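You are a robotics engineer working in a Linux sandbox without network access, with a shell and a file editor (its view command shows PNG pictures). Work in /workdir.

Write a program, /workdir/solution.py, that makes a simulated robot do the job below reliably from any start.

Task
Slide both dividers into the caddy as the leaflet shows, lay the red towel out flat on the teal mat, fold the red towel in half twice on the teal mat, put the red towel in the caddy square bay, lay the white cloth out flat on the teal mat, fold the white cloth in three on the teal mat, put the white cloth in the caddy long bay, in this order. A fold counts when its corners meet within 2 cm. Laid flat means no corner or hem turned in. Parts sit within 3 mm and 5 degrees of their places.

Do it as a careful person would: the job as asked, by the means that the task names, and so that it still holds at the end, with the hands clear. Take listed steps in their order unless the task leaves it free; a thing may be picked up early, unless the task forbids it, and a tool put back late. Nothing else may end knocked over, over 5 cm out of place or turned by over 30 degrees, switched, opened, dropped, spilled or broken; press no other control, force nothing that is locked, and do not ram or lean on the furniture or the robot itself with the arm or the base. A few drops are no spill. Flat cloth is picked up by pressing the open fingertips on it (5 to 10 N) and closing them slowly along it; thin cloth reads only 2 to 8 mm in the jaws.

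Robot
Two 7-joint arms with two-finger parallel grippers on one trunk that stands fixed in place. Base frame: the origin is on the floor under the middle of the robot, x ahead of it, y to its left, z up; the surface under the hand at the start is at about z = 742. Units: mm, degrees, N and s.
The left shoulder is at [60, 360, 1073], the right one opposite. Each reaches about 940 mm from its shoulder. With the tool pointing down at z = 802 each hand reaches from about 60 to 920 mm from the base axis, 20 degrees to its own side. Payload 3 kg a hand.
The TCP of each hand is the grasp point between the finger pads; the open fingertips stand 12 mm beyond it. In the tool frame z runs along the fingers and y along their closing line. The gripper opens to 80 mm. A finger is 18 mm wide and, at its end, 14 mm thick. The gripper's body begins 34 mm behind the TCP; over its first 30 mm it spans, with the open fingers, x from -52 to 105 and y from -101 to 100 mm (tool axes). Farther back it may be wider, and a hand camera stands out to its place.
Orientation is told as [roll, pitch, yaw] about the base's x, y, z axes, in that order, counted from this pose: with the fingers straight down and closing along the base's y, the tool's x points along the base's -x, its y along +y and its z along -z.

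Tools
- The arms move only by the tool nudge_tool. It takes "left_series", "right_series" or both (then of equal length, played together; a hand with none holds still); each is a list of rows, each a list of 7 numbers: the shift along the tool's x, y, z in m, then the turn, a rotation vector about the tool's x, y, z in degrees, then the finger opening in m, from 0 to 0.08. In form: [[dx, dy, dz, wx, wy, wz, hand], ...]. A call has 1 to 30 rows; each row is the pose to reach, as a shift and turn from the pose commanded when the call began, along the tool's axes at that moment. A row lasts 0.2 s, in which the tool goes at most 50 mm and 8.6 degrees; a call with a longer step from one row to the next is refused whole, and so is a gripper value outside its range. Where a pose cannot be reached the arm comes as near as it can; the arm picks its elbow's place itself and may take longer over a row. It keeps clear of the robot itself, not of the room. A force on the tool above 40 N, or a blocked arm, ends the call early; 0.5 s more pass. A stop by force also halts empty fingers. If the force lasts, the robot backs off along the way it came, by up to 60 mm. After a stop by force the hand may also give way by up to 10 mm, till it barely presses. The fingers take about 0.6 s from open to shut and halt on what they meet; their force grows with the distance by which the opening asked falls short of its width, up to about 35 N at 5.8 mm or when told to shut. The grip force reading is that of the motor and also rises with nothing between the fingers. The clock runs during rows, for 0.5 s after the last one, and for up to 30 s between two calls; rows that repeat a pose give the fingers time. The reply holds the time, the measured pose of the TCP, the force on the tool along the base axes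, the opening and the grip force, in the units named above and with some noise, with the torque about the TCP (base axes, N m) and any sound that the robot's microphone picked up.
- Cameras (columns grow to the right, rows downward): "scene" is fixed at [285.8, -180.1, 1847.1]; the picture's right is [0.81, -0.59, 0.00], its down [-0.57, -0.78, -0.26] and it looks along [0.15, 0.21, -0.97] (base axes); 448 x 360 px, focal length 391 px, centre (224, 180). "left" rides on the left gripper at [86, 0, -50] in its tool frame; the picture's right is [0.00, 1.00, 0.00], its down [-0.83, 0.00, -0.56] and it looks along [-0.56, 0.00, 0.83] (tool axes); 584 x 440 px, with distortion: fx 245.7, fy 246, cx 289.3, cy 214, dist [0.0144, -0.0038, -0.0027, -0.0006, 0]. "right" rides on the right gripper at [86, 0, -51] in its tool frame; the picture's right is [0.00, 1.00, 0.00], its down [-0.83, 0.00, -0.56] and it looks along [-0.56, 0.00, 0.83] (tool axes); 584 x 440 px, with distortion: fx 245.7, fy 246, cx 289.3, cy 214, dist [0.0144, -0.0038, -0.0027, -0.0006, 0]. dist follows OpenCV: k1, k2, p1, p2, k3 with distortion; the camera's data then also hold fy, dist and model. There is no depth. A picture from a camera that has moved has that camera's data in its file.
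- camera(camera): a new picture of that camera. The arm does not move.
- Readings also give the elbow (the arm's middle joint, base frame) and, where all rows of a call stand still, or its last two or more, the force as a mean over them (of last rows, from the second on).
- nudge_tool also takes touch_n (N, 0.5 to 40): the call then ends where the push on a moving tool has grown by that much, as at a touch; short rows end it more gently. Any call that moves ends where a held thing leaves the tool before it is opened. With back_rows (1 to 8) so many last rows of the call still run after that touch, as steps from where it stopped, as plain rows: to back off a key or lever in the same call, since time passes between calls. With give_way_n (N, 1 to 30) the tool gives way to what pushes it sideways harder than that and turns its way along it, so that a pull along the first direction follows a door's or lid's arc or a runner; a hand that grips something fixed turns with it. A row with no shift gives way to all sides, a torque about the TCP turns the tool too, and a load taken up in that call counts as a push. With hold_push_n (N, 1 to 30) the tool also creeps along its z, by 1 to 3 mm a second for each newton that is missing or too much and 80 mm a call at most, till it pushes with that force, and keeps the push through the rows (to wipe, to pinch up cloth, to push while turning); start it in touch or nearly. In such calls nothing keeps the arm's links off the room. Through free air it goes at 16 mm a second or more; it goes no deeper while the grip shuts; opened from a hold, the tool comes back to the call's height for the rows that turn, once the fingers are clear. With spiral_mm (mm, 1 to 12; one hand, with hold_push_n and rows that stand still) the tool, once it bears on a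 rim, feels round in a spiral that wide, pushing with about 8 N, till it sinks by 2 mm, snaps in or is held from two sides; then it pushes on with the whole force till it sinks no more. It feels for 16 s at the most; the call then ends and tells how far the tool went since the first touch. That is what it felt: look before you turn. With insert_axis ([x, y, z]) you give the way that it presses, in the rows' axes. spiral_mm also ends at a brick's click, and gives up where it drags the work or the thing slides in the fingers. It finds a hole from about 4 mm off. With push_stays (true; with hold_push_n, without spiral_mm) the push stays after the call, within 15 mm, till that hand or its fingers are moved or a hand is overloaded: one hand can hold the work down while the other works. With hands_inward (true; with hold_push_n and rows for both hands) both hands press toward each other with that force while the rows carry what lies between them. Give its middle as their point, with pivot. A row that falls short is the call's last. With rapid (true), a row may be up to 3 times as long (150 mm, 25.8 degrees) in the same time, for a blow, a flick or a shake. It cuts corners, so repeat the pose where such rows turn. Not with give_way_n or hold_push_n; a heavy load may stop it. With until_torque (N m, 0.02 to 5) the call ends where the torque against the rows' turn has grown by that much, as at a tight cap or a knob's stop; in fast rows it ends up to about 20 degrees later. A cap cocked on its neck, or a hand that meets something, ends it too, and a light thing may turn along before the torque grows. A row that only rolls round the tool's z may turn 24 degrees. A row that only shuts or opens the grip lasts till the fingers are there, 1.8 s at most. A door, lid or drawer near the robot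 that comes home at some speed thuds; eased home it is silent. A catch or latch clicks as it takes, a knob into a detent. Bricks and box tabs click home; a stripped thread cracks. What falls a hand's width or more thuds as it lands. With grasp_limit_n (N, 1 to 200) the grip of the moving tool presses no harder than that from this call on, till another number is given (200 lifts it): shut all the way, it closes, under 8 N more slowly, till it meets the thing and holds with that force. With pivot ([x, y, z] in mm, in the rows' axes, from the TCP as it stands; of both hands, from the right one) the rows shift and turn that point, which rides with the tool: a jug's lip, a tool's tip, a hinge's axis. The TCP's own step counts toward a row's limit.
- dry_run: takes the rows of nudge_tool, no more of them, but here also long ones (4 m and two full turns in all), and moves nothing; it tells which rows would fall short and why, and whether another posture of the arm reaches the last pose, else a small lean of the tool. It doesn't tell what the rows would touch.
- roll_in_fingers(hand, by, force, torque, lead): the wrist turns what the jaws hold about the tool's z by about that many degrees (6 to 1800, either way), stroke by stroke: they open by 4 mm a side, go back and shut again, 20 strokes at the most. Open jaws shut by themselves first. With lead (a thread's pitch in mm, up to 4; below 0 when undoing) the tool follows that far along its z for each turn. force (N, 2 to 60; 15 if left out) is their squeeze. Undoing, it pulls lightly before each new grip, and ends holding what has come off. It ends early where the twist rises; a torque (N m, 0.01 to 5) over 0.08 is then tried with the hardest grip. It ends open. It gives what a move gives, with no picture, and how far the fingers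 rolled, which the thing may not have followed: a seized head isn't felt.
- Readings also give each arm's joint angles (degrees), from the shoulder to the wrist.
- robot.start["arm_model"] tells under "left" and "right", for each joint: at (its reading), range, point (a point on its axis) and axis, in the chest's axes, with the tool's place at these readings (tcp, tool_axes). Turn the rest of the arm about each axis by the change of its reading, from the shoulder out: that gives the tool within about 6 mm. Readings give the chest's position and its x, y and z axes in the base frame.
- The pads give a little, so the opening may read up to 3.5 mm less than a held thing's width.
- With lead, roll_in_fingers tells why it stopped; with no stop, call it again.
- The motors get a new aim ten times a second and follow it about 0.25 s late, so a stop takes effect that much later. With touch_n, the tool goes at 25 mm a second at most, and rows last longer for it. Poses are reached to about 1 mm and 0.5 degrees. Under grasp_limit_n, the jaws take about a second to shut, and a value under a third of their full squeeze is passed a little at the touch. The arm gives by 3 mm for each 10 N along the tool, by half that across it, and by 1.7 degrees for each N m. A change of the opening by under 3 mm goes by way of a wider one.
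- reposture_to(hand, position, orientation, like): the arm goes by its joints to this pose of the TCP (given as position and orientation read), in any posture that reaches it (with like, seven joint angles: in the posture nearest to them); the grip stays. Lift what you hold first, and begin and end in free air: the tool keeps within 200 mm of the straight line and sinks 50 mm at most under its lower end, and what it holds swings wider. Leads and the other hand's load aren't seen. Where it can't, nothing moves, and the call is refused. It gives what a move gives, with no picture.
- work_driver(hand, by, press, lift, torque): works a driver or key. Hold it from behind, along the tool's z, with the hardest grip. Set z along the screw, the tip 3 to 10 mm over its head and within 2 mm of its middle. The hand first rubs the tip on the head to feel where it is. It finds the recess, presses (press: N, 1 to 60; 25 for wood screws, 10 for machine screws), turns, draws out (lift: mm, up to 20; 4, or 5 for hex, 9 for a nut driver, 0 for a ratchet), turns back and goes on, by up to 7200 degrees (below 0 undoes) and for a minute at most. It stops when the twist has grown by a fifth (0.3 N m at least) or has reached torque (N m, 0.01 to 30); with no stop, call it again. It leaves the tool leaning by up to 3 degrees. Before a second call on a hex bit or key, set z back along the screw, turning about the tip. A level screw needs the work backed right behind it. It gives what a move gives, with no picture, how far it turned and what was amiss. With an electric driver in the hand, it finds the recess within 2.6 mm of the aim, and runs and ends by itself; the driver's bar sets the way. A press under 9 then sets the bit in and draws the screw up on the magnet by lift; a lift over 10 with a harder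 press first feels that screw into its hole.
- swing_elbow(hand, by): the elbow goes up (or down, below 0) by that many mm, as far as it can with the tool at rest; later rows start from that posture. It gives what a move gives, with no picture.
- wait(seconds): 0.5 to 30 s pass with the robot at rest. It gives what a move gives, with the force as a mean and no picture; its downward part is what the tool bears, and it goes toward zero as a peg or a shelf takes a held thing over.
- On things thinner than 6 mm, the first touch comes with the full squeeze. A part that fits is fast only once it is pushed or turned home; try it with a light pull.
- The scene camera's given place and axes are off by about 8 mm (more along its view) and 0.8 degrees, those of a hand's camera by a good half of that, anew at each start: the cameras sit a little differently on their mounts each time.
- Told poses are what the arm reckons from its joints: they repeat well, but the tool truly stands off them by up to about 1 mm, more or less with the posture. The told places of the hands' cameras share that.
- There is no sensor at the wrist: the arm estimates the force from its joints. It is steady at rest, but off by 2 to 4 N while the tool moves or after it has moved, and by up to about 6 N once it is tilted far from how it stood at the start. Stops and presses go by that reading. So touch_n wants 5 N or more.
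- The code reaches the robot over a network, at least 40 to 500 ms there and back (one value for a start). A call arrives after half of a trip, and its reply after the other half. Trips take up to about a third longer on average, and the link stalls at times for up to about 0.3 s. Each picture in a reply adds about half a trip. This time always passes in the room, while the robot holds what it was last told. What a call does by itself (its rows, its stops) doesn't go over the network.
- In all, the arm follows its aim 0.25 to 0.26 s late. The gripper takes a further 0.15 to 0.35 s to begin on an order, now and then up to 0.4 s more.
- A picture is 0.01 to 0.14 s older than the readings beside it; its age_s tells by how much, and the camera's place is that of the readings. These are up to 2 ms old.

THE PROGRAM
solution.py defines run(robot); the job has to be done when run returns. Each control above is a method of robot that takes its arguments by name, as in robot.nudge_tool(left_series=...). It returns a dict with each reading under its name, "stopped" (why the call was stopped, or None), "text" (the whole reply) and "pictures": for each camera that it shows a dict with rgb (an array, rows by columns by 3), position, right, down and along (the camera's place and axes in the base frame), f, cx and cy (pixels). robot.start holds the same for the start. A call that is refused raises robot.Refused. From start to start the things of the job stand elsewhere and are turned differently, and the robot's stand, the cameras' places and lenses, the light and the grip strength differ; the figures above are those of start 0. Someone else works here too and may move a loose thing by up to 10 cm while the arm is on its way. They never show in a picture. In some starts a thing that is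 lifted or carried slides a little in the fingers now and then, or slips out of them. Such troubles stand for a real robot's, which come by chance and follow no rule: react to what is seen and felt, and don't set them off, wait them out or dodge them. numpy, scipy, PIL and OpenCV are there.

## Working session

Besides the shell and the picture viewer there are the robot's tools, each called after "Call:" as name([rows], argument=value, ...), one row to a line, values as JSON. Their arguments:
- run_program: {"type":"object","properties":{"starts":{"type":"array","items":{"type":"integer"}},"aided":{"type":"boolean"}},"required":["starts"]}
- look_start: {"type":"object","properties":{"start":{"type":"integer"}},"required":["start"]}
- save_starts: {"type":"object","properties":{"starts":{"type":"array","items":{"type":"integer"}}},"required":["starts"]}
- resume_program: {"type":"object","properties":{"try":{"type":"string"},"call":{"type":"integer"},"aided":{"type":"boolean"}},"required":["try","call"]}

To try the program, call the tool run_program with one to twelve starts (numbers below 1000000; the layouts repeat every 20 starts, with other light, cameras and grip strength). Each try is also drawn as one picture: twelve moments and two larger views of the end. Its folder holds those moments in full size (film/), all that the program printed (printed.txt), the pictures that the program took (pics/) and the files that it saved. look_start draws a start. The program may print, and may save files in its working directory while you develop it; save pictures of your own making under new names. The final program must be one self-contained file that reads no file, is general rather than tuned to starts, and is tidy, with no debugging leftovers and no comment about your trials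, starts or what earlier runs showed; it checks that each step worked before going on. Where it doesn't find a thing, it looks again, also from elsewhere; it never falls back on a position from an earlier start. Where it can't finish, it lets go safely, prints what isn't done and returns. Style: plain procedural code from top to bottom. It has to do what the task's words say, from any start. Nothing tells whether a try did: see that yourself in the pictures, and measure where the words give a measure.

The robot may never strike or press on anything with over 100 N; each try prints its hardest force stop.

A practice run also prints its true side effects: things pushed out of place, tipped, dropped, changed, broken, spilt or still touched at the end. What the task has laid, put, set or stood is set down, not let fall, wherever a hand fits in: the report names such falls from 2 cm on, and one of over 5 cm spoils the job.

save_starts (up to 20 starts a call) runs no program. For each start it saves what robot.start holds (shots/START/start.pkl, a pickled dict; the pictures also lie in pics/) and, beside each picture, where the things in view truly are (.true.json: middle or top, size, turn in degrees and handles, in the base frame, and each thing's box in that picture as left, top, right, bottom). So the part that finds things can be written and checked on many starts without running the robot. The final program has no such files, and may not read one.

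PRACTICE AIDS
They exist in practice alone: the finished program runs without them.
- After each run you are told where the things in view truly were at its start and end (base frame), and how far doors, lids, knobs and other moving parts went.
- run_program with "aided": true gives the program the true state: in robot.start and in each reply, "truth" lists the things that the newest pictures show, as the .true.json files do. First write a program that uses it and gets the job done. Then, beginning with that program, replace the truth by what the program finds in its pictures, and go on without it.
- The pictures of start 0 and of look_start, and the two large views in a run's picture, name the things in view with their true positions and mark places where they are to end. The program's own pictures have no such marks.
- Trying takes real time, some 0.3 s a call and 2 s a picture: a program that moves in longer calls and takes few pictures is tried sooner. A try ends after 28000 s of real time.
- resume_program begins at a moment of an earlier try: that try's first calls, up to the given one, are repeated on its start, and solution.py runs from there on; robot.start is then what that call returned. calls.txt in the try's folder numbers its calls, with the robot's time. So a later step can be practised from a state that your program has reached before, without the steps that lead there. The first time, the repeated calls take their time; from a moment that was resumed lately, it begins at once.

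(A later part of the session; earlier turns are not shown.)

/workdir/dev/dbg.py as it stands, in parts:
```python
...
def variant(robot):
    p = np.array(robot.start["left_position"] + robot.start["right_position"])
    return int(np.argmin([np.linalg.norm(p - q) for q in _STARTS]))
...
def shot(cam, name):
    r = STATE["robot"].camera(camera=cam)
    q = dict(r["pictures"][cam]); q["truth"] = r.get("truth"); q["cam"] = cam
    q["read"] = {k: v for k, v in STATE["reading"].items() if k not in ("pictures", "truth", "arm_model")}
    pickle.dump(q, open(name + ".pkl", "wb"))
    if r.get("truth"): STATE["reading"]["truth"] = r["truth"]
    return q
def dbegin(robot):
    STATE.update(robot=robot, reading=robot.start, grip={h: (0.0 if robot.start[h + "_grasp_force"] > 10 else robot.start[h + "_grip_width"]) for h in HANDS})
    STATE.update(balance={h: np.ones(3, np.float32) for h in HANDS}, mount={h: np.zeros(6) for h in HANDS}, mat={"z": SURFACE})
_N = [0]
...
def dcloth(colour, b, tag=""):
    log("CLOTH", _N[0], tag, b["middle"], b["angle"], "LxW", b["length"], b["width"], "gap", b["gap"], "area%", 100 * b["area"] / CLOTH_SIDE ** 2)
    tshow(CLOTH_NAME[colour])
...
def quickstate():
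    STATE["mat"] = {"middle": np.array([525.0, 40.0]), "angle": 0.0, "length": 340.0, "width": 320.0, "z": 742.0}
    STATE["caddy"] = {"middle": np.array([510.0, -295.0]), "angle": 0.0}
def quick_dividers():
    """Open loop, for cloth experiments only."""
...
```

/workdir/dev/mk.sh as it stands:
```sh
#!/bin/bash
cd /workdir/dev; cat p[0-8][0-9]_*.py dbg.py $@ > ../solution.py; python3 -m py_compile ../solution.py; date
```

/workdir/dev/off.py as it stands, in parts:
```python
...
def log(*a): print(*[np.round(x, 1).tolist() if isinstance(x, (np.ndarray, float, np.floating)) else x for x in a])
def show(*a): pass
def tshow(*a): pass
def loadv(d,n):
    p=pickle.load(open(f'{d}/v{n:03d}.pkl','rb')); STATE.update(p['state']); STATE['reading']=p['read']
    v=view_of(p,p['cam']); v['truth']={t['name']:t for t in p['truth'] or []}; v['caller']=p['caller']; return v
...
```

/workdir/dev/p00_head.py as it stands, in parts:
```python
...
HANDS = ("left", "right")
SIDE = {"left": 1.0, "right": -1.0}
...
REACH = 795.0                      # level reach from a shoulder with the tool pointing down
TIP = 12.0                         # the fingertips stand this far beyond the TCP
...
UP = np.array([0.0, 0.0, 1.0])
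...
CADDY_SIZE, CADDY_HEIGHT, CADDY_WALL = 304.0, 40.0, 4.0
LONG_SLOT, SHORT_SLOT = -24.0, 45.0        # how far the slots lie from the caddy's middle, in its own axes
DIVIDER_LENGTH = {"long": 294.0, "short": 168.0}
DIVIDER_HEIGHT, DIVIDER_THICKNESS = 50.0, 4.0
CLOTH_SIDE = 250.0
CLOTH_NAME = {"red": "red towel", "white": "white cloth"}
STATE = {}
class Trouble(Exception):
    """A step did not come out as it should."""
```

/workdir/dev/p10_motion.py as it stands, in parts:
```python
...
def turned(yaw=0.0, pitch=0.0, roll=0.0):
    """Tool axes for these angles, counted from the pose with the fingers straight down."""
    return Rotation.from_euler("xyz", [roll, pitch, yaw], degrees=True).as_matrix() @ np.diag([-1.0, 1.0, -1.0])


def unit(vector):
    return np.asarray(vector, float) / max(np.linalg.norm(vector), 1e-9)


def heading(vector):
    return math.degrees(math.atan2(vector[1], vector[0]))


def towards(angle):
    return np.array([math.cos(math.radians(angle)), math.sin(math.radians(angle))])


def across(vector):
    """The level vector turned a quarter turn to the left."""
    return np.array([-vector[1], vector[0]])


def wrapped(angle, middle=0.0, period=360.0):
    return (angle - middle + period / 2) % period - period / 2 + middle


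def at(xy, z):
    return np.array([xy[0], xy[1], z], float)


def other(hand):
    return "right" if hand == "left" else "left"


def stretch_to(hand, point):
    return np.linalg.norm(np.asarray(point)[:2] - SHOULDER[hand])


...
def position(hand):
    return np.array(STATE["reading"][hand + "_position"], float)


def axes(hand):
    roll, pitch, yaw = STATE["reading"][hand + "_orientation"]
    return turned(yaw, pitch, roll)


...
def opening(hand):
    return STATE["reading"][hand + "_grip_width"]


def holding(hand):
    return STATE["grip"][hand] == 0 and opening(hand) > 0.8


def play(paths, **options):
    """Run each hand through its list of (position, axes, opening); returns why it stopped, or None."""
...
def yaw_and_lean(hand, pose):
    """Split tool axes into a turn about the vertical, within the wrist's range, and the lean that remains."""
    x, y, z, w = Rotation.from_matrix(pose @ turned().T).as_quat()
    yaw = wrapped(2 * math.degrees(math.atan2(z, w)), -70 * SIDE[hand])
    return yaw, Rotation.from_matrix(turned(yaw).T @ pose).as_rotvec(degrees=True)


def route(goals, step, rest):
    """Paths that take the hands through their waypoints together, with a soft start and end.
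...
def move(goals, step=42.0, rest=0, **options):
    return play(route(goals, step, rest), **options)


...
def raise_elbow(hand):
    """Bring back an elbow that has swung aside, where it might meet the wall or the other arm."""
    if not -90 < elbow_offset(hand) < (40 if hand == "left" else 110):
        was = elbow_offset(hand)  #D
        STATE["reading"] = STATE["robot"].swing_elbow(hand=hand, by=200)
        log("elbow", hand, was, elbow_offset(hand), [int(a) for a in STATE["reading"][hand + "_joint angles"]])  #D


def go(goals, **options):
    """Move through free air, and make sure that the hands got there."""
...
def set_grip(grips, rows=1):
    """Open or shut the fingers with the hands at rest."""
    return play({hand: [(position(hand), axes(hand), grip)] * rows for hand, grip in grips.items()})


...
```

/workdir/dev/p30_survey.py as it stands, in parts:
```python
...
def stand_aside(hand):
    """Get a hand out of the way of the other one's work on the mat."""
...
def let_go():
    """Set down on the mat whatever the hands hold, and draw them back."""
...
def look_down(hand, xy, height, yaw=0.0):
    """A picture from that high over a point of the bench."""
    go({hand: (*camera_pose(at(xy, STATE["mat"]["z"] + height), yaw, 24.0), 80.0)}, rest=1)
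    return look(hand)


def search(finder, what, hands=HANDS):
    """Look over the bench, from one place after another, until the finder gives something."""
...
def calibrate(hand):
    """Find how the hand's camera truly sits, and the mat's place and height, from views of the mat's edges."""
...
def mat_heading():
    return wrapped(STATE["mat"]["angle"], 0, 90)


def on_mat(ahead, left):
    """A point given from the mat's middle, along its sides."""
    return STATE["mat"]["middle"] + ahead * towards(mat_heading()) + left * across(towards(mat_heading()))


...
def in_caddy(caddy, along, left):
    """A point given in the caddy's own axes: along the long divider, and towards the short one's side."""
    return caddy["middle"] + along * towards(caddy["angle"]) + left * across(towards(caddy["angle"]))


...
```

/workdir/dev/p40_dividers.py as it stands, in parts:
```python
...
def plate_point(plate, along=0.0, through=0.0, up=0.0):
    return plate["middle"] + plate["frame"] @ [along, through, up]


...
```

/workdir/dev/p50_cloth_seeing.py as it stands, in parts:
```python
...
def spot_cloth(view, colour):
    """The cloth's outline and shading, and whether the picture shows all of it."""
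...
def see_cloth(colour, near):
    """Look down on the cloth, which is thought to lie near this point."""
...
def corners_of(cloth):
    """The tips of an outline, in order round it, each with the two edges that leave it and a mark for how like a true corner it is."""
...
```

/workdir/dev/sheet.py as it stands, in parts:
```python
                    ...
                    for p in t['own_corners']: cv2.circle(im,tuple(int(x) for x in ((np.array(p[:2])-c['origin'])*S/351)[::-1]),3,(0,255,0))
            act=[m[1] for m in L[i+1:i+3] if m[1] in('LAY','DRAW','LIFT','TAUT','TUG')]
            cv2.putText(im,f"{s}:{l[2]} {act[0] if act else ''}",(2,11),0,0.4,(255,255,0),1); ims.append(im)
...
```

```bash
cd /workdir/dev; cp p60_cloth.py old_p60_c.txt; sed -i 's/^CLOTH_SIDE = 250.0/CLOTH_SIDE = 260.0/' p00_head.py
cat > p60_cloth.py <<'E'


# ---------------------------------------------------------------- handling cloth
# A grip is a dict of the tool's axes and of where the TCP stands with the fingers open (start) and shut (end).
TUNE = dict(push=9, rounds=7, shake=1, inset=16, bite=(24, 38, 40, 34), roll=(2.2, 2.9, 3.0, 3.0), tilt=20, over=(16, 16), share=0.42, prefer=0)


def over_mat(xy, height):
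    """The place for the TCP that has the fingertips this high over the mat's level."""
    return at(xy, STATE["mat"]["z"] + TIP + height)


def from_mat(xy):
    """How far ahead of the mat's middle and how far left of it a point is."""
    return (xy - on_mat(0, 0)) @ np.column_stack([towards(mat_heading()), across(towards(mat_heading()))])


def work_place():
    """The middle of a cloth that is laid out: a little to the left, which keeps the right hand off the caddy."""
    return on_mat(-13, 16)


def easy_yaw(hand, closing):
    """The yaw, easiest on the wrist, that has the fingers close along this direction."""
    return wrapped(heading(closing) + 90, -45 * SIDE[hand], 180)


def upright(hand, yaw, gap=CLOTH_SIDE):
    """Tool axes for work on the mat: the camera lifted a little, or the right hand leaning away where the left one is close."""
    leans = (0.0, 8.0) if hand == "left" else (-13.0, 7.0)
    return turned(yaw, np.interp(gap, (135, 200), leans))


def leaning(pose, way, angle):
    """The tool axes with the hand leant over towards this direction."""
    return Rotation.from_rotvec(angle * at(across(way), 0), degrees=True).as_matrix() @ pose


def on_cloth(border, points):
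    return all(cv2.pointPolygonTest(border.astype(np.float32), tuple(point), False) > 0 for point in points)


def surface_grip(border, tip, closing, wide=44.0):
    """A pinch of the top layer, as near to a tip of the outline as both open fingertips stand on the cloth; or None."""
    feet = np.array([a * (wide / 2 + 13) * closing + b * 10 * across(closing) for a in (-1, 1) for b in (-1, 1)])
    shifts = np.array(list(itertools.product(np.arange(-66, 67, 3.0), repeat=2)))
    for shift in shifts[np.argsort(np.linalg.norm(shifts, axis=1))]:
        if on_cloth(border, tip + shift + feet):
            return {"start": tip + shift, "end": tip + shift, "wide": wide, "bite": 32.0}
    return None


def edge_grip(border, point, inward, yaw, layers=1):
    """A pinch of all layers at the edge near a point: one fingertip holds the cloth down, the other sweeps the edge up to it."""
    bite, lead = TUNE["bite"][layers - 1], 13.0
    offsets = (border - point) @ np.column_stack([inward, across(inward)])
    in_line = offsets[(np.abs(offsets[:, 1]) < 9) & (np.abs(offsets[:, 0]) < 40), 0]
    if not len(in_line):
        return None
    end = point + (np.median(in_line) + bite) * inward
    wide = min(bite + lead + np.median(in_line) - in_line.min(), 70.0)
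    if not on_cloth(border, [end + a * inward + b * across(inward) for a in (0, 12) for b in (-8, 8)]):
        return None
    return {"start": end - wide / 2 * inward, "end": end, "wide": wide, "bite": bite,
            "pose": leaning(turned(yaw), inward, -TUNE["roll"][layers - 1])}


def corner_grip(border, tip, inward, sideways, yaw):
    """An edge pinch as near to a corner as there is room for the fingertips; or None."""
    grips = (edge_grip(border, tip + inset * sideways, inward, yaw) for inset in range(TUNE["inset"], 38, 3))
    return next((grip for grip in grips if grip), None)


def touch_down(grips):
    """Bring the open fingertips to just over the cloth."""
    hovers = {hand: over_mat(grip["start"], 110) for hand, grip in grips.items()}
    if len(grips) == 2:
        between = hovers["left"] - hovers["right"]
        hovers = {hand: hovers[hand] + SIDE[hand] * unit(between) * max(240 - np.linalg.norm(between), 0) / 2 for hand in HANDS}
    halfway = {}
    for hand, grip in grips.items():
        height = max(position(hand)[2], hovers[hand][2])
        yaw = (yaw_and_lean(hand, axes(hand))[0] + yaw_and_lean(hand, grip["pose"])[0]) / 2
        halfway[hand] = [(at(position(hand), height),), (at((position(hand) + hovers[hand]) / 2, height), turned(yaw))]
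    go(halfway)
    go({hand: (hovers[hand], grip["pose"], grip["wide"]) for hand, grip in grips.items()})
    go({hand: [(over_mat(grip["start"], 70),), (over_mat(grip["start"], 36),)] for hand, grip in grips.items()}, rest=1)
    move({hand: (over_mat(grip["start"], 7), grip["pose"]) for hand, grip in grips.items()}, step=5.0, touch_n=12)


def press_through(rows, push):
    """Keep the fingertips pressed on the cloth through these rows of (point, axes, opening), going on after a stop."""
    for _ in range(5):
        why = play({hand: [(at(xy, position(hand)[2]), pose, grip) for xy, pose, grip in each[:1] * 5 + each]
                    for hand, each in rows.items()}, hold_push_n=push)
        if not why:
            return
        show("JOLT", list(rows))  #D
        row = re.search(r"row (\d+)", why)
        done = max(int(row.group(1)) - 7, 0) if row else 0
        rows = {hand: each[min(done, len(each) - 1):] for hand, each in rows.items()}
        push = max(push - 1.0, 6.0)


def pinch(grips):
    """Press the open fingertips on the cloth, close them slowly along it, and raise it a little."""
    touch_down(grips)
    shares = [*np.linspace(0, 1, int(max(grip["wide"] for grip in grips.values()) / 4) + 1), 1, 1]
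    press_through({hand: [(grip["start"] + share * (grip["end"] - grip["start"]), grip["pose"], (1 - share) * grip["wide"])
                          for share in shares] for hand, grip in grips.items()}, TUNE["push"])
    set_grip({hand: 0.0 for hand in grips})
    show("pinched", list(grips))  #D
    move({hand: (position(hand) + 10 * UP, None, 0.0) for hand in grips}, step=4.0, rest=2)
    log("raised", *[opening(hand) for hand in grips])  #D
    if not all(holding(hand) for hand in grips):
        move({hand: (position(hand) - 6 * UP,) for hand in grips}, step=5.0)
        release(grips)
        raise Trouble("the fingers did not catch the cloth")


def stroke(lines):
    """Press the shut fingertips on the cloth and slide it along; lines maps a hand to its start, end and tool axes."""
    touch_down({hand: {"start": start, "pose": pose, "wide": 0.0} for hand, (start, _, pose) in lines.items()})
    press_through({hand: [(start + (end - start) * share, pose, 0.0) for share in [*np.linspace(0, 1, 6), 1]]
                   for hand, (start, end, pose) in lines.items()}, 6.0)
    show("stroked", list(lines))  #D
    move({hand: (position(hand) + 60 * UP,) for hand in lines}, step=20.0)


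def carry(goals, step=24.0, rest=0):
    """Move with cloth in the fingers."""
    paths = route(goals, step, rest)
    for _ in range(3):
        why = play(paths)
        if not all(holding(hand) for hand in goals):
            raise Trouble("the cloth slipped out of the fingers")
        if not why:
            return
        show("carry stopped")  #D
        reached = int(np.argmin(sum(np.linalg.norm([row[0] - position(hand) for row in path], axis=1) for hand, path in paths.items())))
        paths = {hand: path[reached:] for hand, path in paths.items()}
    raise Trouble(why)


def release(hands, wide=28.0):
    """Open the fingers and draw them back out of the cloth."""
    play({hand: [(position(hand), axes(hand), wide)] * 2 + [(position(hand) - back * axes(hand)[:, 2], axes(hand), wide)
                                                            for back in (4, 12, 28, 50, 75)] for hand in hands})


def side_by_side(middle, gap, height, turn):
    """Waypoints for both hands, this far apart about a point, with their cameras outward."""
    return {hand: (over_mat(middle + SIDE[hand] * gap / 2 * across(towards(turn)), height), upright(hand, turn - 90 * SIDE[hand], gap))
            for hand in HANDS}


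def together(*steps):
    return {hand: [step[hand] for step in steps] for hand in HANDS}


def hands_gap():
    return np.linalg.norm(position("left") - position("right"))


def drag(hand, grip, end):
    """Pinch the cloth and trail it straight to a point, which draws out its hems."""
    stand_aside(other(hand))
    pinch({hand: grip})
    way = unit(end - grip["end"])
    carry({hand: [(over_mat(grip["end"] + 12 * way, 26),), (over_mat(end - 12 * way, 24),), (over_mat(end, 8),)]}, rest=1)
    release([hand])


def shake():
    """Shake out the hanging cloth."""
    play({hand: [(position(hand) + rise * UP, axes(hand), 0.0) for rise in (60, -10, 90, -10, 90, -10, 0, 0)] for hand in HANDS}, rapid=True)


def lay_out(hem):
    """Lift the cloth by the two corners of a hem, draw the hem straight, and trail the cloth onto the mat."""
    turn, grips = hem["turn"], hem["grips"]
    pinch(grips)
    way = -towards(mat_heading()) * np.sign(hem["inward"] @ towards(turn))
    end = work_place() + (CLOTH_SIDE / 2 - grips["left"]["bite"] + 4) * way
    start, gap, held = end - 235 * way, hands_gap(), (position("left") + position("right"))[:2] / 2
    for shares in ((0.0, 0.25, 0.5), (0.75, 1.0)):
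        carry(together(*[side_by_side(held + (start - held) * share, gap, 130 + 130 * share ** 0.5, turn + (mat_heading() - turn) * share)
                         for share in shares]), step=30.0)
        raise_elbow("left")
    move(side_by_side(start, CLOTH_SIDE - 18, 260, mat_heading()), step=4.0, touch_n=6)
    gap = hands_gap() - 7
    log("gap", gap)  #D
    carry(side_by_side(start, gap, 260, mat_heading()))
    if TUNE["shake"]:
        shake()
    steps = [(-230, 232), (-25, 40), (6, 24), (2, 6)]
    carry(together(*[side_by_side(end + ahead * way, gap, height, mat_heading()) for ahead, height in steps]), step=22.0, rest=1)
    if not hem["by edge"]:
        set_grip({hand: 10.0 for hand in HANDS}, 2)
        press_through({hand: [(position(hand)[:2] + 24 * share * way, axes(hand), 10 + 44 * share) for share in [*np.linspace(0, 1, 9), 1, 1]]
                       for hand in HANDS}, 5.0)
    release(HANDS, max(STATE["grip"]["left"], 28.0))
    return way


def in_reach(hand, spot):
    """Whether the hand can pinch at this spot, with its body clear of what stands behind the mat."""
    ahead, left = from_mat(spot)
    return stretch_to(hand, spot) < REACH - 10 and -175 < ahead < (130 if left < 290 else 170)


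def grips_for(border, ends, inward, turn):
    """Grips for the two corners of a hem: at the edge where both hands have room to stand upright, else on the cloth's face."""
    yaws = {hand: turn - 90 * SIDE[hand] for hand in HANDS}
    grips = {hand: corner_grip(border, ends[hand]["tip"], inward, -SIDE[hand] * across(towards(turn)), yaws[hand]) for hand in HANDS}
    if all(grips.values()) and np.linalg.norm(grips["left"]["end"] - grips["right"]["end"]) > 150:
        return grips, True
    grips = {hand: surface_grip(border, ends[hand]["tip"], inward) for hand in HANDS}
    gap = np.linalg.norm(grips["left"]["end"] - grips["right"]["end"]) if all(grips.values()) else 0.0
    if gap < 100:
        return None, False
    return {hand: dict(grips[hand], pose=upright(hand, yaws[hand], gap)) for hand in HANDS}, False


def best_hem(cloth, trailed):
    """The two corners most likely to be the ends of one hem that both hands can take, with a mark for how doubtful that is.

    trailed is the direction in which the cloth was last drawn; the hem that came last then is the likeliest to be clean.
    """
    border, hems = cloth["border"], []
    for first, second in itertools.permutations(corners_of(cloth), 2):
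        chord = second["tip"] - first["tip"]
        length, inward = np.linalg.norm(chord), across(unit(chord))
        turn = wrapped(heading(chord) - 90, 10, 180)
        if not 0.48 * CLOTH_SIDE < length < 1.06 * CLOTH_SIDE or not -48 < turn < 68:
            continue
        between = np.roll(border, -first["index"], axis=0)[:(second["index"] - first["index"]) % len(border)]
        bulge = (between - first["tip"]) @ inward
        doubt = (first["flaw"] + second["flaw"] + abs(length - CLOTH_SIDE + 10) / 30 + max(-bulge.min() - 4, 0) / 10
                 + max(bulge.max() - 12, 0) / 20 + abs(turn) / 60 - inward @ trailed)
        if doubt > 16:
            continue
        ends = dict(zip(HANDS, sorted((first, second), key=lambda corner: -corner["tip"] @ across(towards(turn)))))
        grips, by_edge = grips_for(border, ends, inward, turn)
        if grips:
            doubt += sum(max(np.linalg.norm(grips[hand]["end"] - ends[hand]["tip"]) - 42, 0) for hand in HANDS) / 15
            hems.append({"grips": grips, "by edge": by_edge, "ends": ends, "turn": turn, "inward": inward, "doubt": doubt})
    return min(hems, key=lambda hem: hem["doubt"], default=None)


def fetch_corner(cloth, hem, hand):
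    """Bring the corner of a hem that this hand cannot take to where it can."""
    tip, outward = hem["ends"][hand]["tip"], SIDE[hand] * across(towards(mat_heading()))
    spots = [hem["ends"][other(hand)]["tip"] + length * towards(heading(outward) + angle)
             for length in (240, 270, 300) for angle in range(-40, 41, 5)]
    spots = [spot for spot in spots if stretch_to(hand, spot) < REACH - 10 and -150 < from_mat(spot)[0] < 115]
    fetcher = "left" if stretch_to("left", tip) < REACH - 40 else "right"
    yaw = easy_yaw(fetcher, outward)
    grip = corner_grip(cloth["border"], tip, -outward, towards(mat_heading()) * np.sign(hem["inward"] @ towards(mat_heading())), yaw)
    if not spots or not grip:
        raise Trouble("the corner cannot be fetched")
    goal = min(spots, key=lambda spot: np.linalg.norm(spot - tip))
    log("FETCH", tip, goal)  #D
    drag(fetcher, grip, grip["end"] + goal - tip)


def trail_corner(cloth):
    """Trail the cloth across the mat by its best corner on the far right."""
    corner = max(corners_of(cloth), key=lambda corner: corner["tip"] @ towards(mat_heading() - 50) - 15 * corner["flaw"])
    log("DRAW", corner["tip"], corner["flaw"])  #D
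    closing = across(corner["inward"])
    grip = surface_grip(cloth["border"], corner["tip"], closing)
    hand = "left" if grip["end"][1] > 60 else "right"
    drag(hand, dict(grip, pose=upright(hand, easy_yaw(hand, closing))), on_mat(55, -115))


def square_corners(cloth):
    """The corners of a cloth that lies about square to the mat, by (far or near, left or right) as 1 or -1."""
    ahead = towards(wrapped(cloth["angle"], mat_heading(), 90))
    return {(far, left): cloth["border"][np.argmax(cloth["border"] @ (far * ahead + left * across(ahead)))]
            for far in (1, -1) for left in (1, -1)}


def lies_flat(cloth):
    corners = square_corners(cloth)
    sides = [np.linalg.norm(corners[a, b] - corners[b, -a]) for a, b in corners]
    log("sides", np.array(sides), cloth["area"])  #D
    return min(sides) > CLOTH_SIDE - 16 and cloth["gap"] < 16 and cloth["area"] > 0.92 * CLOTH_SIDE ** 2


def flatten(colour, near):
    trailed = np.array([TUNE["prefer"], 0.0])
    for _ in range(TUNE["rounds"]):
        cloth = see_cloth(colour, near)
        near = cloth["middle"]
        dcloth(colour, cloth)  #D
        if lies_flat(cloth) and np.linalg.norm(near - work_place()) < 25:
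            return cloth
        hem = best_hem(cloth, trailed)
        beyond = [hand for hand in HANDS if hem and not in_reach(hand, hem["grips"][hand]["start"])]
        try:
            if not hem:
                trail_corner(cloth)
                near = on_mat(0, 0)
            elif beyond:
                trailed = 2 * hem["inward"]
                fetch_corner(cloth, hem, beyond[-1])
            else:
                log("LAY", hem["grips"]["left"]["end"], hem["grips"]["right"]["end"], hem["turn"], hem["doubt"], hem["by edge"])  #D
                trailed = 1.5 * lay_out(hem)
                near = work_place()
        except Trouble as trouble:
            print(f"{CLOTH_NAME[colour]}: {trouble}")
            log("TROUBLE", trouble); show()  #D
            let_go()
    dcloth(colour, see_cloth(colour, near))  #D
    raise Trouble(f"the {CLOTH_NAME[colour]} does not lie flat")


def fold_over(grips, ends):
    """Pinch an edge and carry it over, in a low arc, to these points."""
    pinch(grips)
    goals = {}
    for hand, grip in grips.items():
        shift, goals[hand] = ends[hand] - grip["end"], []
        pose = upright(hand, yaw_and_lean(hand, grip["pose"])[0]) if len(grips) == 2 else grip["pose"]
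        reach = np.linalg.norm(shift) / 2
        for share, height, lean in ((0.12, 0.33 * reach, 0.2), (0.35, 0.58 * reach, 0.6), (0.55, 0.6 * reach, 0.9),
                                    (0.8, 0.33 * reach + 8, 1), (0.97, 20, 1), (1, 13, 1)):
            leant = leaning(pose, unit(shift), lean * TUNE["tilt"])
            goals[hand].append((at(grip["end"] + share * shift, STATE["mat"]["z"] + max(height, 13)) - TIP * leant[:, 2], leant))
    carry(goals, step=16.0, rest=1)
    shot(list(grips)[0], "t_%04d_fold" % STATE["reading"]["time"])  #D
    release(grips)


def fold_hem(cloth, far, share):
    """Take the far hem (1) or the near hem (-1) with both hands and lay it this share of the way to the opposite edge."""
    corners, grips, ends = square_corners(cloth), {}, {}
    for hand in HANDS:
        left = SIDE[hand]
        tip, opposite = corners[far, left], corners[-far, left]
        inward = unit(sum(corners[-far, each] - corners[far, each] for each in (1, -1)))
        grips[hand] = corner_grip(cloth["border"], tip, inward, unit(corners[far, -left] - tip), heading(-far * inward) - 90 * left)
        if not grips[hand]:
            raise Trouble("there is no room for the fingers on the hem")
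        inset = np.linalg.norm((grips[hand]["end"] - tip) @ across(inward))
        ends[hand] = (tip + share * (opposite - tip) + inset * unit(corners[-far, -left] - opposite)
                      + (TUNE["over"][0] - grips[hand]["bite"]) * inward)
    fold_over(grips, ends)


def fold_end(cloth):
    """Take the right end of the doubled cloth and lay it on the left end."""
    corners = square_corners(cloth)
    right, left = (corners[-1, side] + TUNE["share"] * (corners[1, side] - corners[-1, side]) for side in (-1, 1))
    inward = unit(left - right)
    grip = edge_grip(cloth["border"], right, inward, heading(inward) - 90, 2)
    stand_aside("left")
    fold_over({"right": grip}, {"right": left + (TUNE["over"][1] - grip["bite"]) * inward})


def stow(cloth, side, layers, bay, way):
    """Take the folded cloth by its left (1) or right (-1) edge and trail it into a bay of the caddy, along this direction."""
    corners = square_corners(cloth)
    held, trailing = ((corners[1, each] + corners[-1, each]) / 2 for each in (side, -side))
    inward, length = unit(trailing - held), np.linalg.norm(trailing - held)
    yaw = wrapped(heading(inward) + 90, 0, 180)
    grip = edge_grip(cloth["border"], held, inward, yaw, layers)
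    stand_aside("left")
    pinch({"right": grip})
    hanging, pose = length - grip["bite"], turned(yaw + wrapped(heading(way) - heading(-inward)))
    start, end = bay - (length / 2 - 12) * way, bay + (length / 2 - grip["bite"] + 6) * way
    high = hanging + 85
    carry({"right": [(over_mat(grip["end"] + 0.25 * hanging * inward, 0.6 * hanging), turned(yaw)),
                     (over_mat(grip["end"] + 0.5 * hanging * inward, high),)]}, step=20.0)
    shot("right", "t_%04d_hang" % STATE["reading"]["time"]); tshow("red towel"); tshow("white cloth")  #D
    carry({"right": (over_mat(start, high), pose)}, step=20.0, rest=3)
    carry({"right": [(over_mat(start, hanging + 8),), (over_mat(end - 18 * way, 36),), (over_mat(end, 15),)]}, step=14.0, rest=1)
    shot("right", "t_%04d_stow" % STATE["reading"]["time"])  #D
    release(["right"])


def bay_middle(colour):
    inner = CADDY_SIZE / 2 - CADDY_WALL
    if colour == "red":
        return in_caddy(STATE["caddy"], (SHORT_SLOT - 2 - inner) / 2, (LONG_SLOT + 2 + inner) / 2)
    return in_caddy(STATE["caddy"], 0, (LONG_SLOT - 2 - inner) / 2)


def do_red():
    cloth = flatten("red", np.array([450.0, 310.0]))
    fold_hem(cloth, 1, 1.0)
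    cloth = see_cloth("red", on_mat(-70, 16))
    dcloth("red", cloth, "F1")  #D
    fold_end(cloth)
    cloth = see_cloth("red", on_mat(-70, 70))
    dcloth("red", cloth, "F2")  #D
    stow(cloth, -1, 4, bay_middle("red"), -across(towards(STATE["caddy"]["angle"])))


def do_white():
    cloth = flatten("white", np.array([620.0, 300.0]))
    fold_hem(cloth, 1, 0.65)
    cloth = see_cloth("white", on_mat(-50, 16))
    dcloth("white", cloth, "F1")  #D
    fold_hem(cloth, -1, 0.98)
    cloth = see_cloth("white", on_mat(-13, 16))
    dcloth("white", cloth, "F2")  #D
    stow(cloth, 1, 3, bay_middle("white"), -towards(STATE["caddy"]["angle"]))
E
cat > e19.py <<'E'
def run(robot):
    dbegin(robot); v=variant(robot)
    col=('red','white')[v%2]; k=v//2
    TUNE.update(prefer=1.0*(col=='red'), shake=int(k%3!=2), push=(9,7)[k%2])
    if k%2: TUNE.update(bite=(20,32,34,28), share=0.35)
    log(col,TUNE)
    try:
        quickstate()
        try: quick_dividers()
        except Trouble as t: log('DIV',t); set_grip({'left':40.0})
        calibrate('left')
        (do_red if col=='red' else do_white)()
        look_down('right',bay_middle(col),300); log('CLOTH',_N[0],'END',bay_middle(col)); tshow(CLOTH_NAME[col])
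    except Trouble as t:
        print('FAILED',t)
E
sed -i "s/('LAY','DRAW','LIFT','TAUT','TUG')/('LAY','DRAW','LIFT','TAUT','TUG','FETCH')/; s/L\[i+1:i+3\]/L[i+1:i+4]/" sheet.py
cat > /tmp/t1.py <<'E'
exec(open('/workdir/dev/off.py').read())
for d,n,col in (('runs/016_start5',5,'white'),('runs/016_start4',5,'red'),('runs/016_start4',6,'red'),('runs/016_start7',6,'red'),('runs/016_start5',10,'white'),('runs/016_start5',11,'white'),('runs/016_start4',12,'red')):
    v=loadv(d,n); c=spot_cloth(v,col); h=best_hem(c,np.array([1.0*(col=='red' and n==5),0]))
    print(d,n,lies_flat(c),h and (h['turn'],h['doubt'],h['by edge'],[(g['start'].round(),g['end'].round(),round(g['wide']),in_reach(k,g['start'])) for k,g in h['grips'].items()]))
    if col=='white' and n==5:
        drag=lambda *a: print(a)
        fetch_corner(c,h,'right')
E
python3 /tmp/t1.py; ./mk.sh e19.py
```

```text
sides [175.2, 161.1, 100.9, 146.5] 21539.0
runs/016_start5 5 False (7.978555031043712, np.float64(6.691896448309828), False, [(array([646., 372.]), array([646., 372.]), 44, np.True_), (array([671., 242.]), array([671., 242.]), 44, np.False_)])
FETCH [704.4, 211.7] [638.1, 153.7]
('left', {'start': array([688.35, 221.15]), 'end': array([688.32, 241.09]), 'wide': np.float64(39.86565297469236), 'bite': 24, 'pose': array([[-1.  , -0.  , -0.  ],
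       [-0.  ,  1.  ,  0.04],
       [ 0.  ,  0.04, -1.  ]])}, array([622.05, 183.09]))
sides [131.0, 119.7, 146.6, 128.8] 18804.3
runs/016_start4 5 False (3.4179159558754577, np.float64(7.40602977684064), False, [(array([417., 363.]), array([417., 363.]), 44, np.True_), (array([425., 258.]), array([425., 258.]), 44, np.True_)])
sides [248.3, 87.7, 187.3, 253.8] 37506.5
runs/016_start4 6 False (-23.854696615612255, np.float64(7.175379087079063), True, [(array([560., 109.]), array([543., 117.]), 38, np.True_), (array([473., -95.]), array([455., -87.]), 38, np.True_)])
sides [253.9, 130.7, 194.5, 252.1] 42672.4
runs/016_start7 6 False (-16.909804997057904, np.float64(1.6723411687918648), True, [(array([571., 120.]), array([553., 126.]), 38, np.True_), (array([504., -94.]), array([486., -89.]), 38, np.True_)])
sides [218.9, 228.1, 241.2, 239.3] 52017.3
runs/016_start5 10 False (2.806700630884677, np.float64(3.104609810407353), True, [(array([379., 139.]), array([398., 140.]), 38, np.True_), (array([380., -65.]), array([400., -64.]), 41, np.True_)])
sides [222.6, 252.1, 239.0, 251.0] 57163.6
runs/016_start5 11 False (5.986689565038461, np.float64(1.1781311928635165), True, [(array([382., 138.]), array([401., 140.]), 39, np.True_), (array([400., -81.]), array([419., -79.]), 38, np.True_)])
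sides [247.5, 253.2, 246.3, 255.6] 63025.5
runs/016_start4 12 True (-2.5666266844389583, np.float64(2.5159349594484675), True, [(array([656., 153.]), array([637., 154.]), 38, np.False_), (array([643., -63.]), array([624., -62.]), 37, np.True_)])
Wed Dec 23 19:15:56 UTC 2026
```

```bash
cd /workdir/dev; python3 - <<'E'
s=open('p60_cloth.py').read()
a=s.index('def in_reach('); b=s.index('def grips_for(')
s=s[:a]+'''def in_reach(hand, grip):
    """Whether the hand can make this grip, with its body clear of the dividers and of what stands behind the mat."""
    dividers = [plate_point(plate, along, 0, DIVIDER_HEIGHT / 2) for plate in map(seated_plate, DIVIDER_LENGTH)
                for along in np.linspace(-plate["length"] / 2, plate["length"] / 2, 25)]
    x, y, z = ((dividers - over_mat(grip["start"], 0)) @ grip["pose"]).T
    touching = (z < -31) & (x > -54) & (x < 108) & (np.abs(y) < np.where(x < 36, 104, 45))
    ahead, left = from_mat(grip["start"])
    behind = max(from_mat((over_mat(grip["start"], 0) + grip["pose"] @ [x, y, 0])[:2])[0] for x in (-40, 40) for y in (-100, 100))
    return (stretch_to(hand, grip["start"]) < REACH - 10 and not touching.any() and ahead > -175
            and behind < (236 if left < 290 else 280))


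'''+s[b:]
s=s.replace('not in_reach(hand, hem["grips"][hand]["start"])','not in_reach(hand, hem["grips"][hand])')
a=s.index('def fetch_corner('); b=s.index('def trail_corner(')
s=s[:a]+'''def fetch_corner(cloth, hem, hand):
    """Bring the corner of a hem that this hand cannot take to where it can."""
    tip, outward = hem["ends"][hand]["tip"], SIDE[hand] * across(towards(mat_heading()))
    spots = [hem["ends"][other(hand)]["tip"] + length * towards(heading(outward) + angle)
             for length in (240, 270, 300, 350) for angle in range(-60, 61, 5)]
    spots = [spot for spot in spots if stretch_to(hand, spot) < REACH - 10 and -140 < from_mat(spot)[0] < 115 and from_mat(spot)[1] > -115]
    goal = min(spots, key=lambda spot: np.linalg.norm(spot - tip), default=on_mat(0, 0))
    for angle in sorted(range(0, 360, 30), key=lambda angle: towards(mat_heading() + angle) @ (goal - tip)):
        inward = towards(mat_heading() + angle)
        if not 0.45 < inward @ hem["ends"][hand]["inward"] < 0.95:
            continue
        for fetcher in sorted(HANDS, key=lambda each: stretch_to(each, tip)):
            sideways = across(inward) * np.sign(across(inward) @ hem["ends"][hand]["inward"])
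            grip = corner_grip(cloth["border"], tip, inward, sideways, easy_yaw(fetcher, inward))
            if grip and in_reach(fetcher, grip):
                log("FETCH", tip, goal, fetcher, angle)  #D
                drag(fetcher, grip, grip["end"] + goal - tip)
                return
    trail_corner(cloth)


'''+s[b:]
s=s.replace('''    end = work_place() + (CLOTH_SIDE / 2 - grips["left"]["bite"] + 4) * way
''','''    end = work_place() + (CLOTH_SIDE / 2 - grips["left"]["bite"] + 4) * way
    if not hem["by edge"]:
        end = end + 35 * across(towards(mat_heading()))
''')
open('p60_cloth.py','w').write(s)
E
sed -i "s/in_reach(k,g\['start'\])/in_reach(k,g)/" /tmp/t1.py; python3 /tmp/t1.py; ./mk.sh e19.py
```

```text
sides [175.2, 161.1, 100.9, 146.5] 21539.0
runs/016_start5 5 False (7.978555031043712, np.float64(6.691896448309828), False, [(array([646., 372.]), array([646., 372.]), 44, np.True_), (array([671., 242.]), array([671., 242.]), 44, np.False_)])
FETCH [704.4, 211.7] [638.1, 153.7] left 90
('left', {'start': array([688.35, 221.15]), 'end': array([688.32, 241.09]), 'wide': np.float64(39.86565297469235), 'bite': 24, 'pose': array([[-1.  , -0.  , -0.  ],
       [-0.  ,  1.  ,  0.04],
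       [-0.  ,  0.04, -1.  ]])}, array([622.05, 183.09]))
sides [131.0, 119.7, 146.6, 128.8] 18804.3
runs/016_start4 5 False (3.4179159558754577, np.float64(7.40602977684064), False, [(array([417., 363.]), array([417., 363.]), 44, np.True_), (array([425., 258.]), array([425., 258.]), 44, np.True_)])
sides [248.3, 87.7, 187.3, 253.8] 37506.5
runs/016_start4 6 False (-23.854696615612255, np.float64(7.175379087079063), True, [(array([560., 109.]), array([543., 117.]), 38, np.True_), (array([473., -95.]), array([455., -87.]), 38, False)])
sides [253.9, 130.7, 194.5, 252.1] 42672.4
runs/016_start7 6 False (-16.909804997057904, np.float64(1.6723411687918648), True, [(array([571., 120.]), array([553., 126.]), 38, np.True_), (array([504., -94.]), array([486., -89.]), 38, np.True_)])
sides [218.9, 228.1, 241.2, 239.3] 52017.3
runs/016_start5 10 False (2.806700630884677, np.float64(3.104609810407353), True, [(array([379., 139.]), array([398., 140.]), 38, np.True_), (array([380., -65.]), array([400., -64.]), 41, np.True_)])
sides [222.6, 252.1, 239.0, 251.0] 57163.6
runs/016_start5 11 False (5.986689565038461, np.float64(1.1781311928635165), True, [(array([382., 138.]), array([401., 140.]), 39, np.True_), (array([400., -81.]), array([419., -79.]), 38, np.True_)])
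sides [247.5, 253.2, 246.3, 255.6] 63025.5
runs/016_start4 12 True (-2.5666266844389583, np.float64(2.5159349594484675), True, [(array([656., 153.]), array([637., 154.]), 38, np.True_), (array([643., -63.]), array([624., -62.]), 37, np.True_)])
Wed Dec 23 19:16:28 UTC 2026
```

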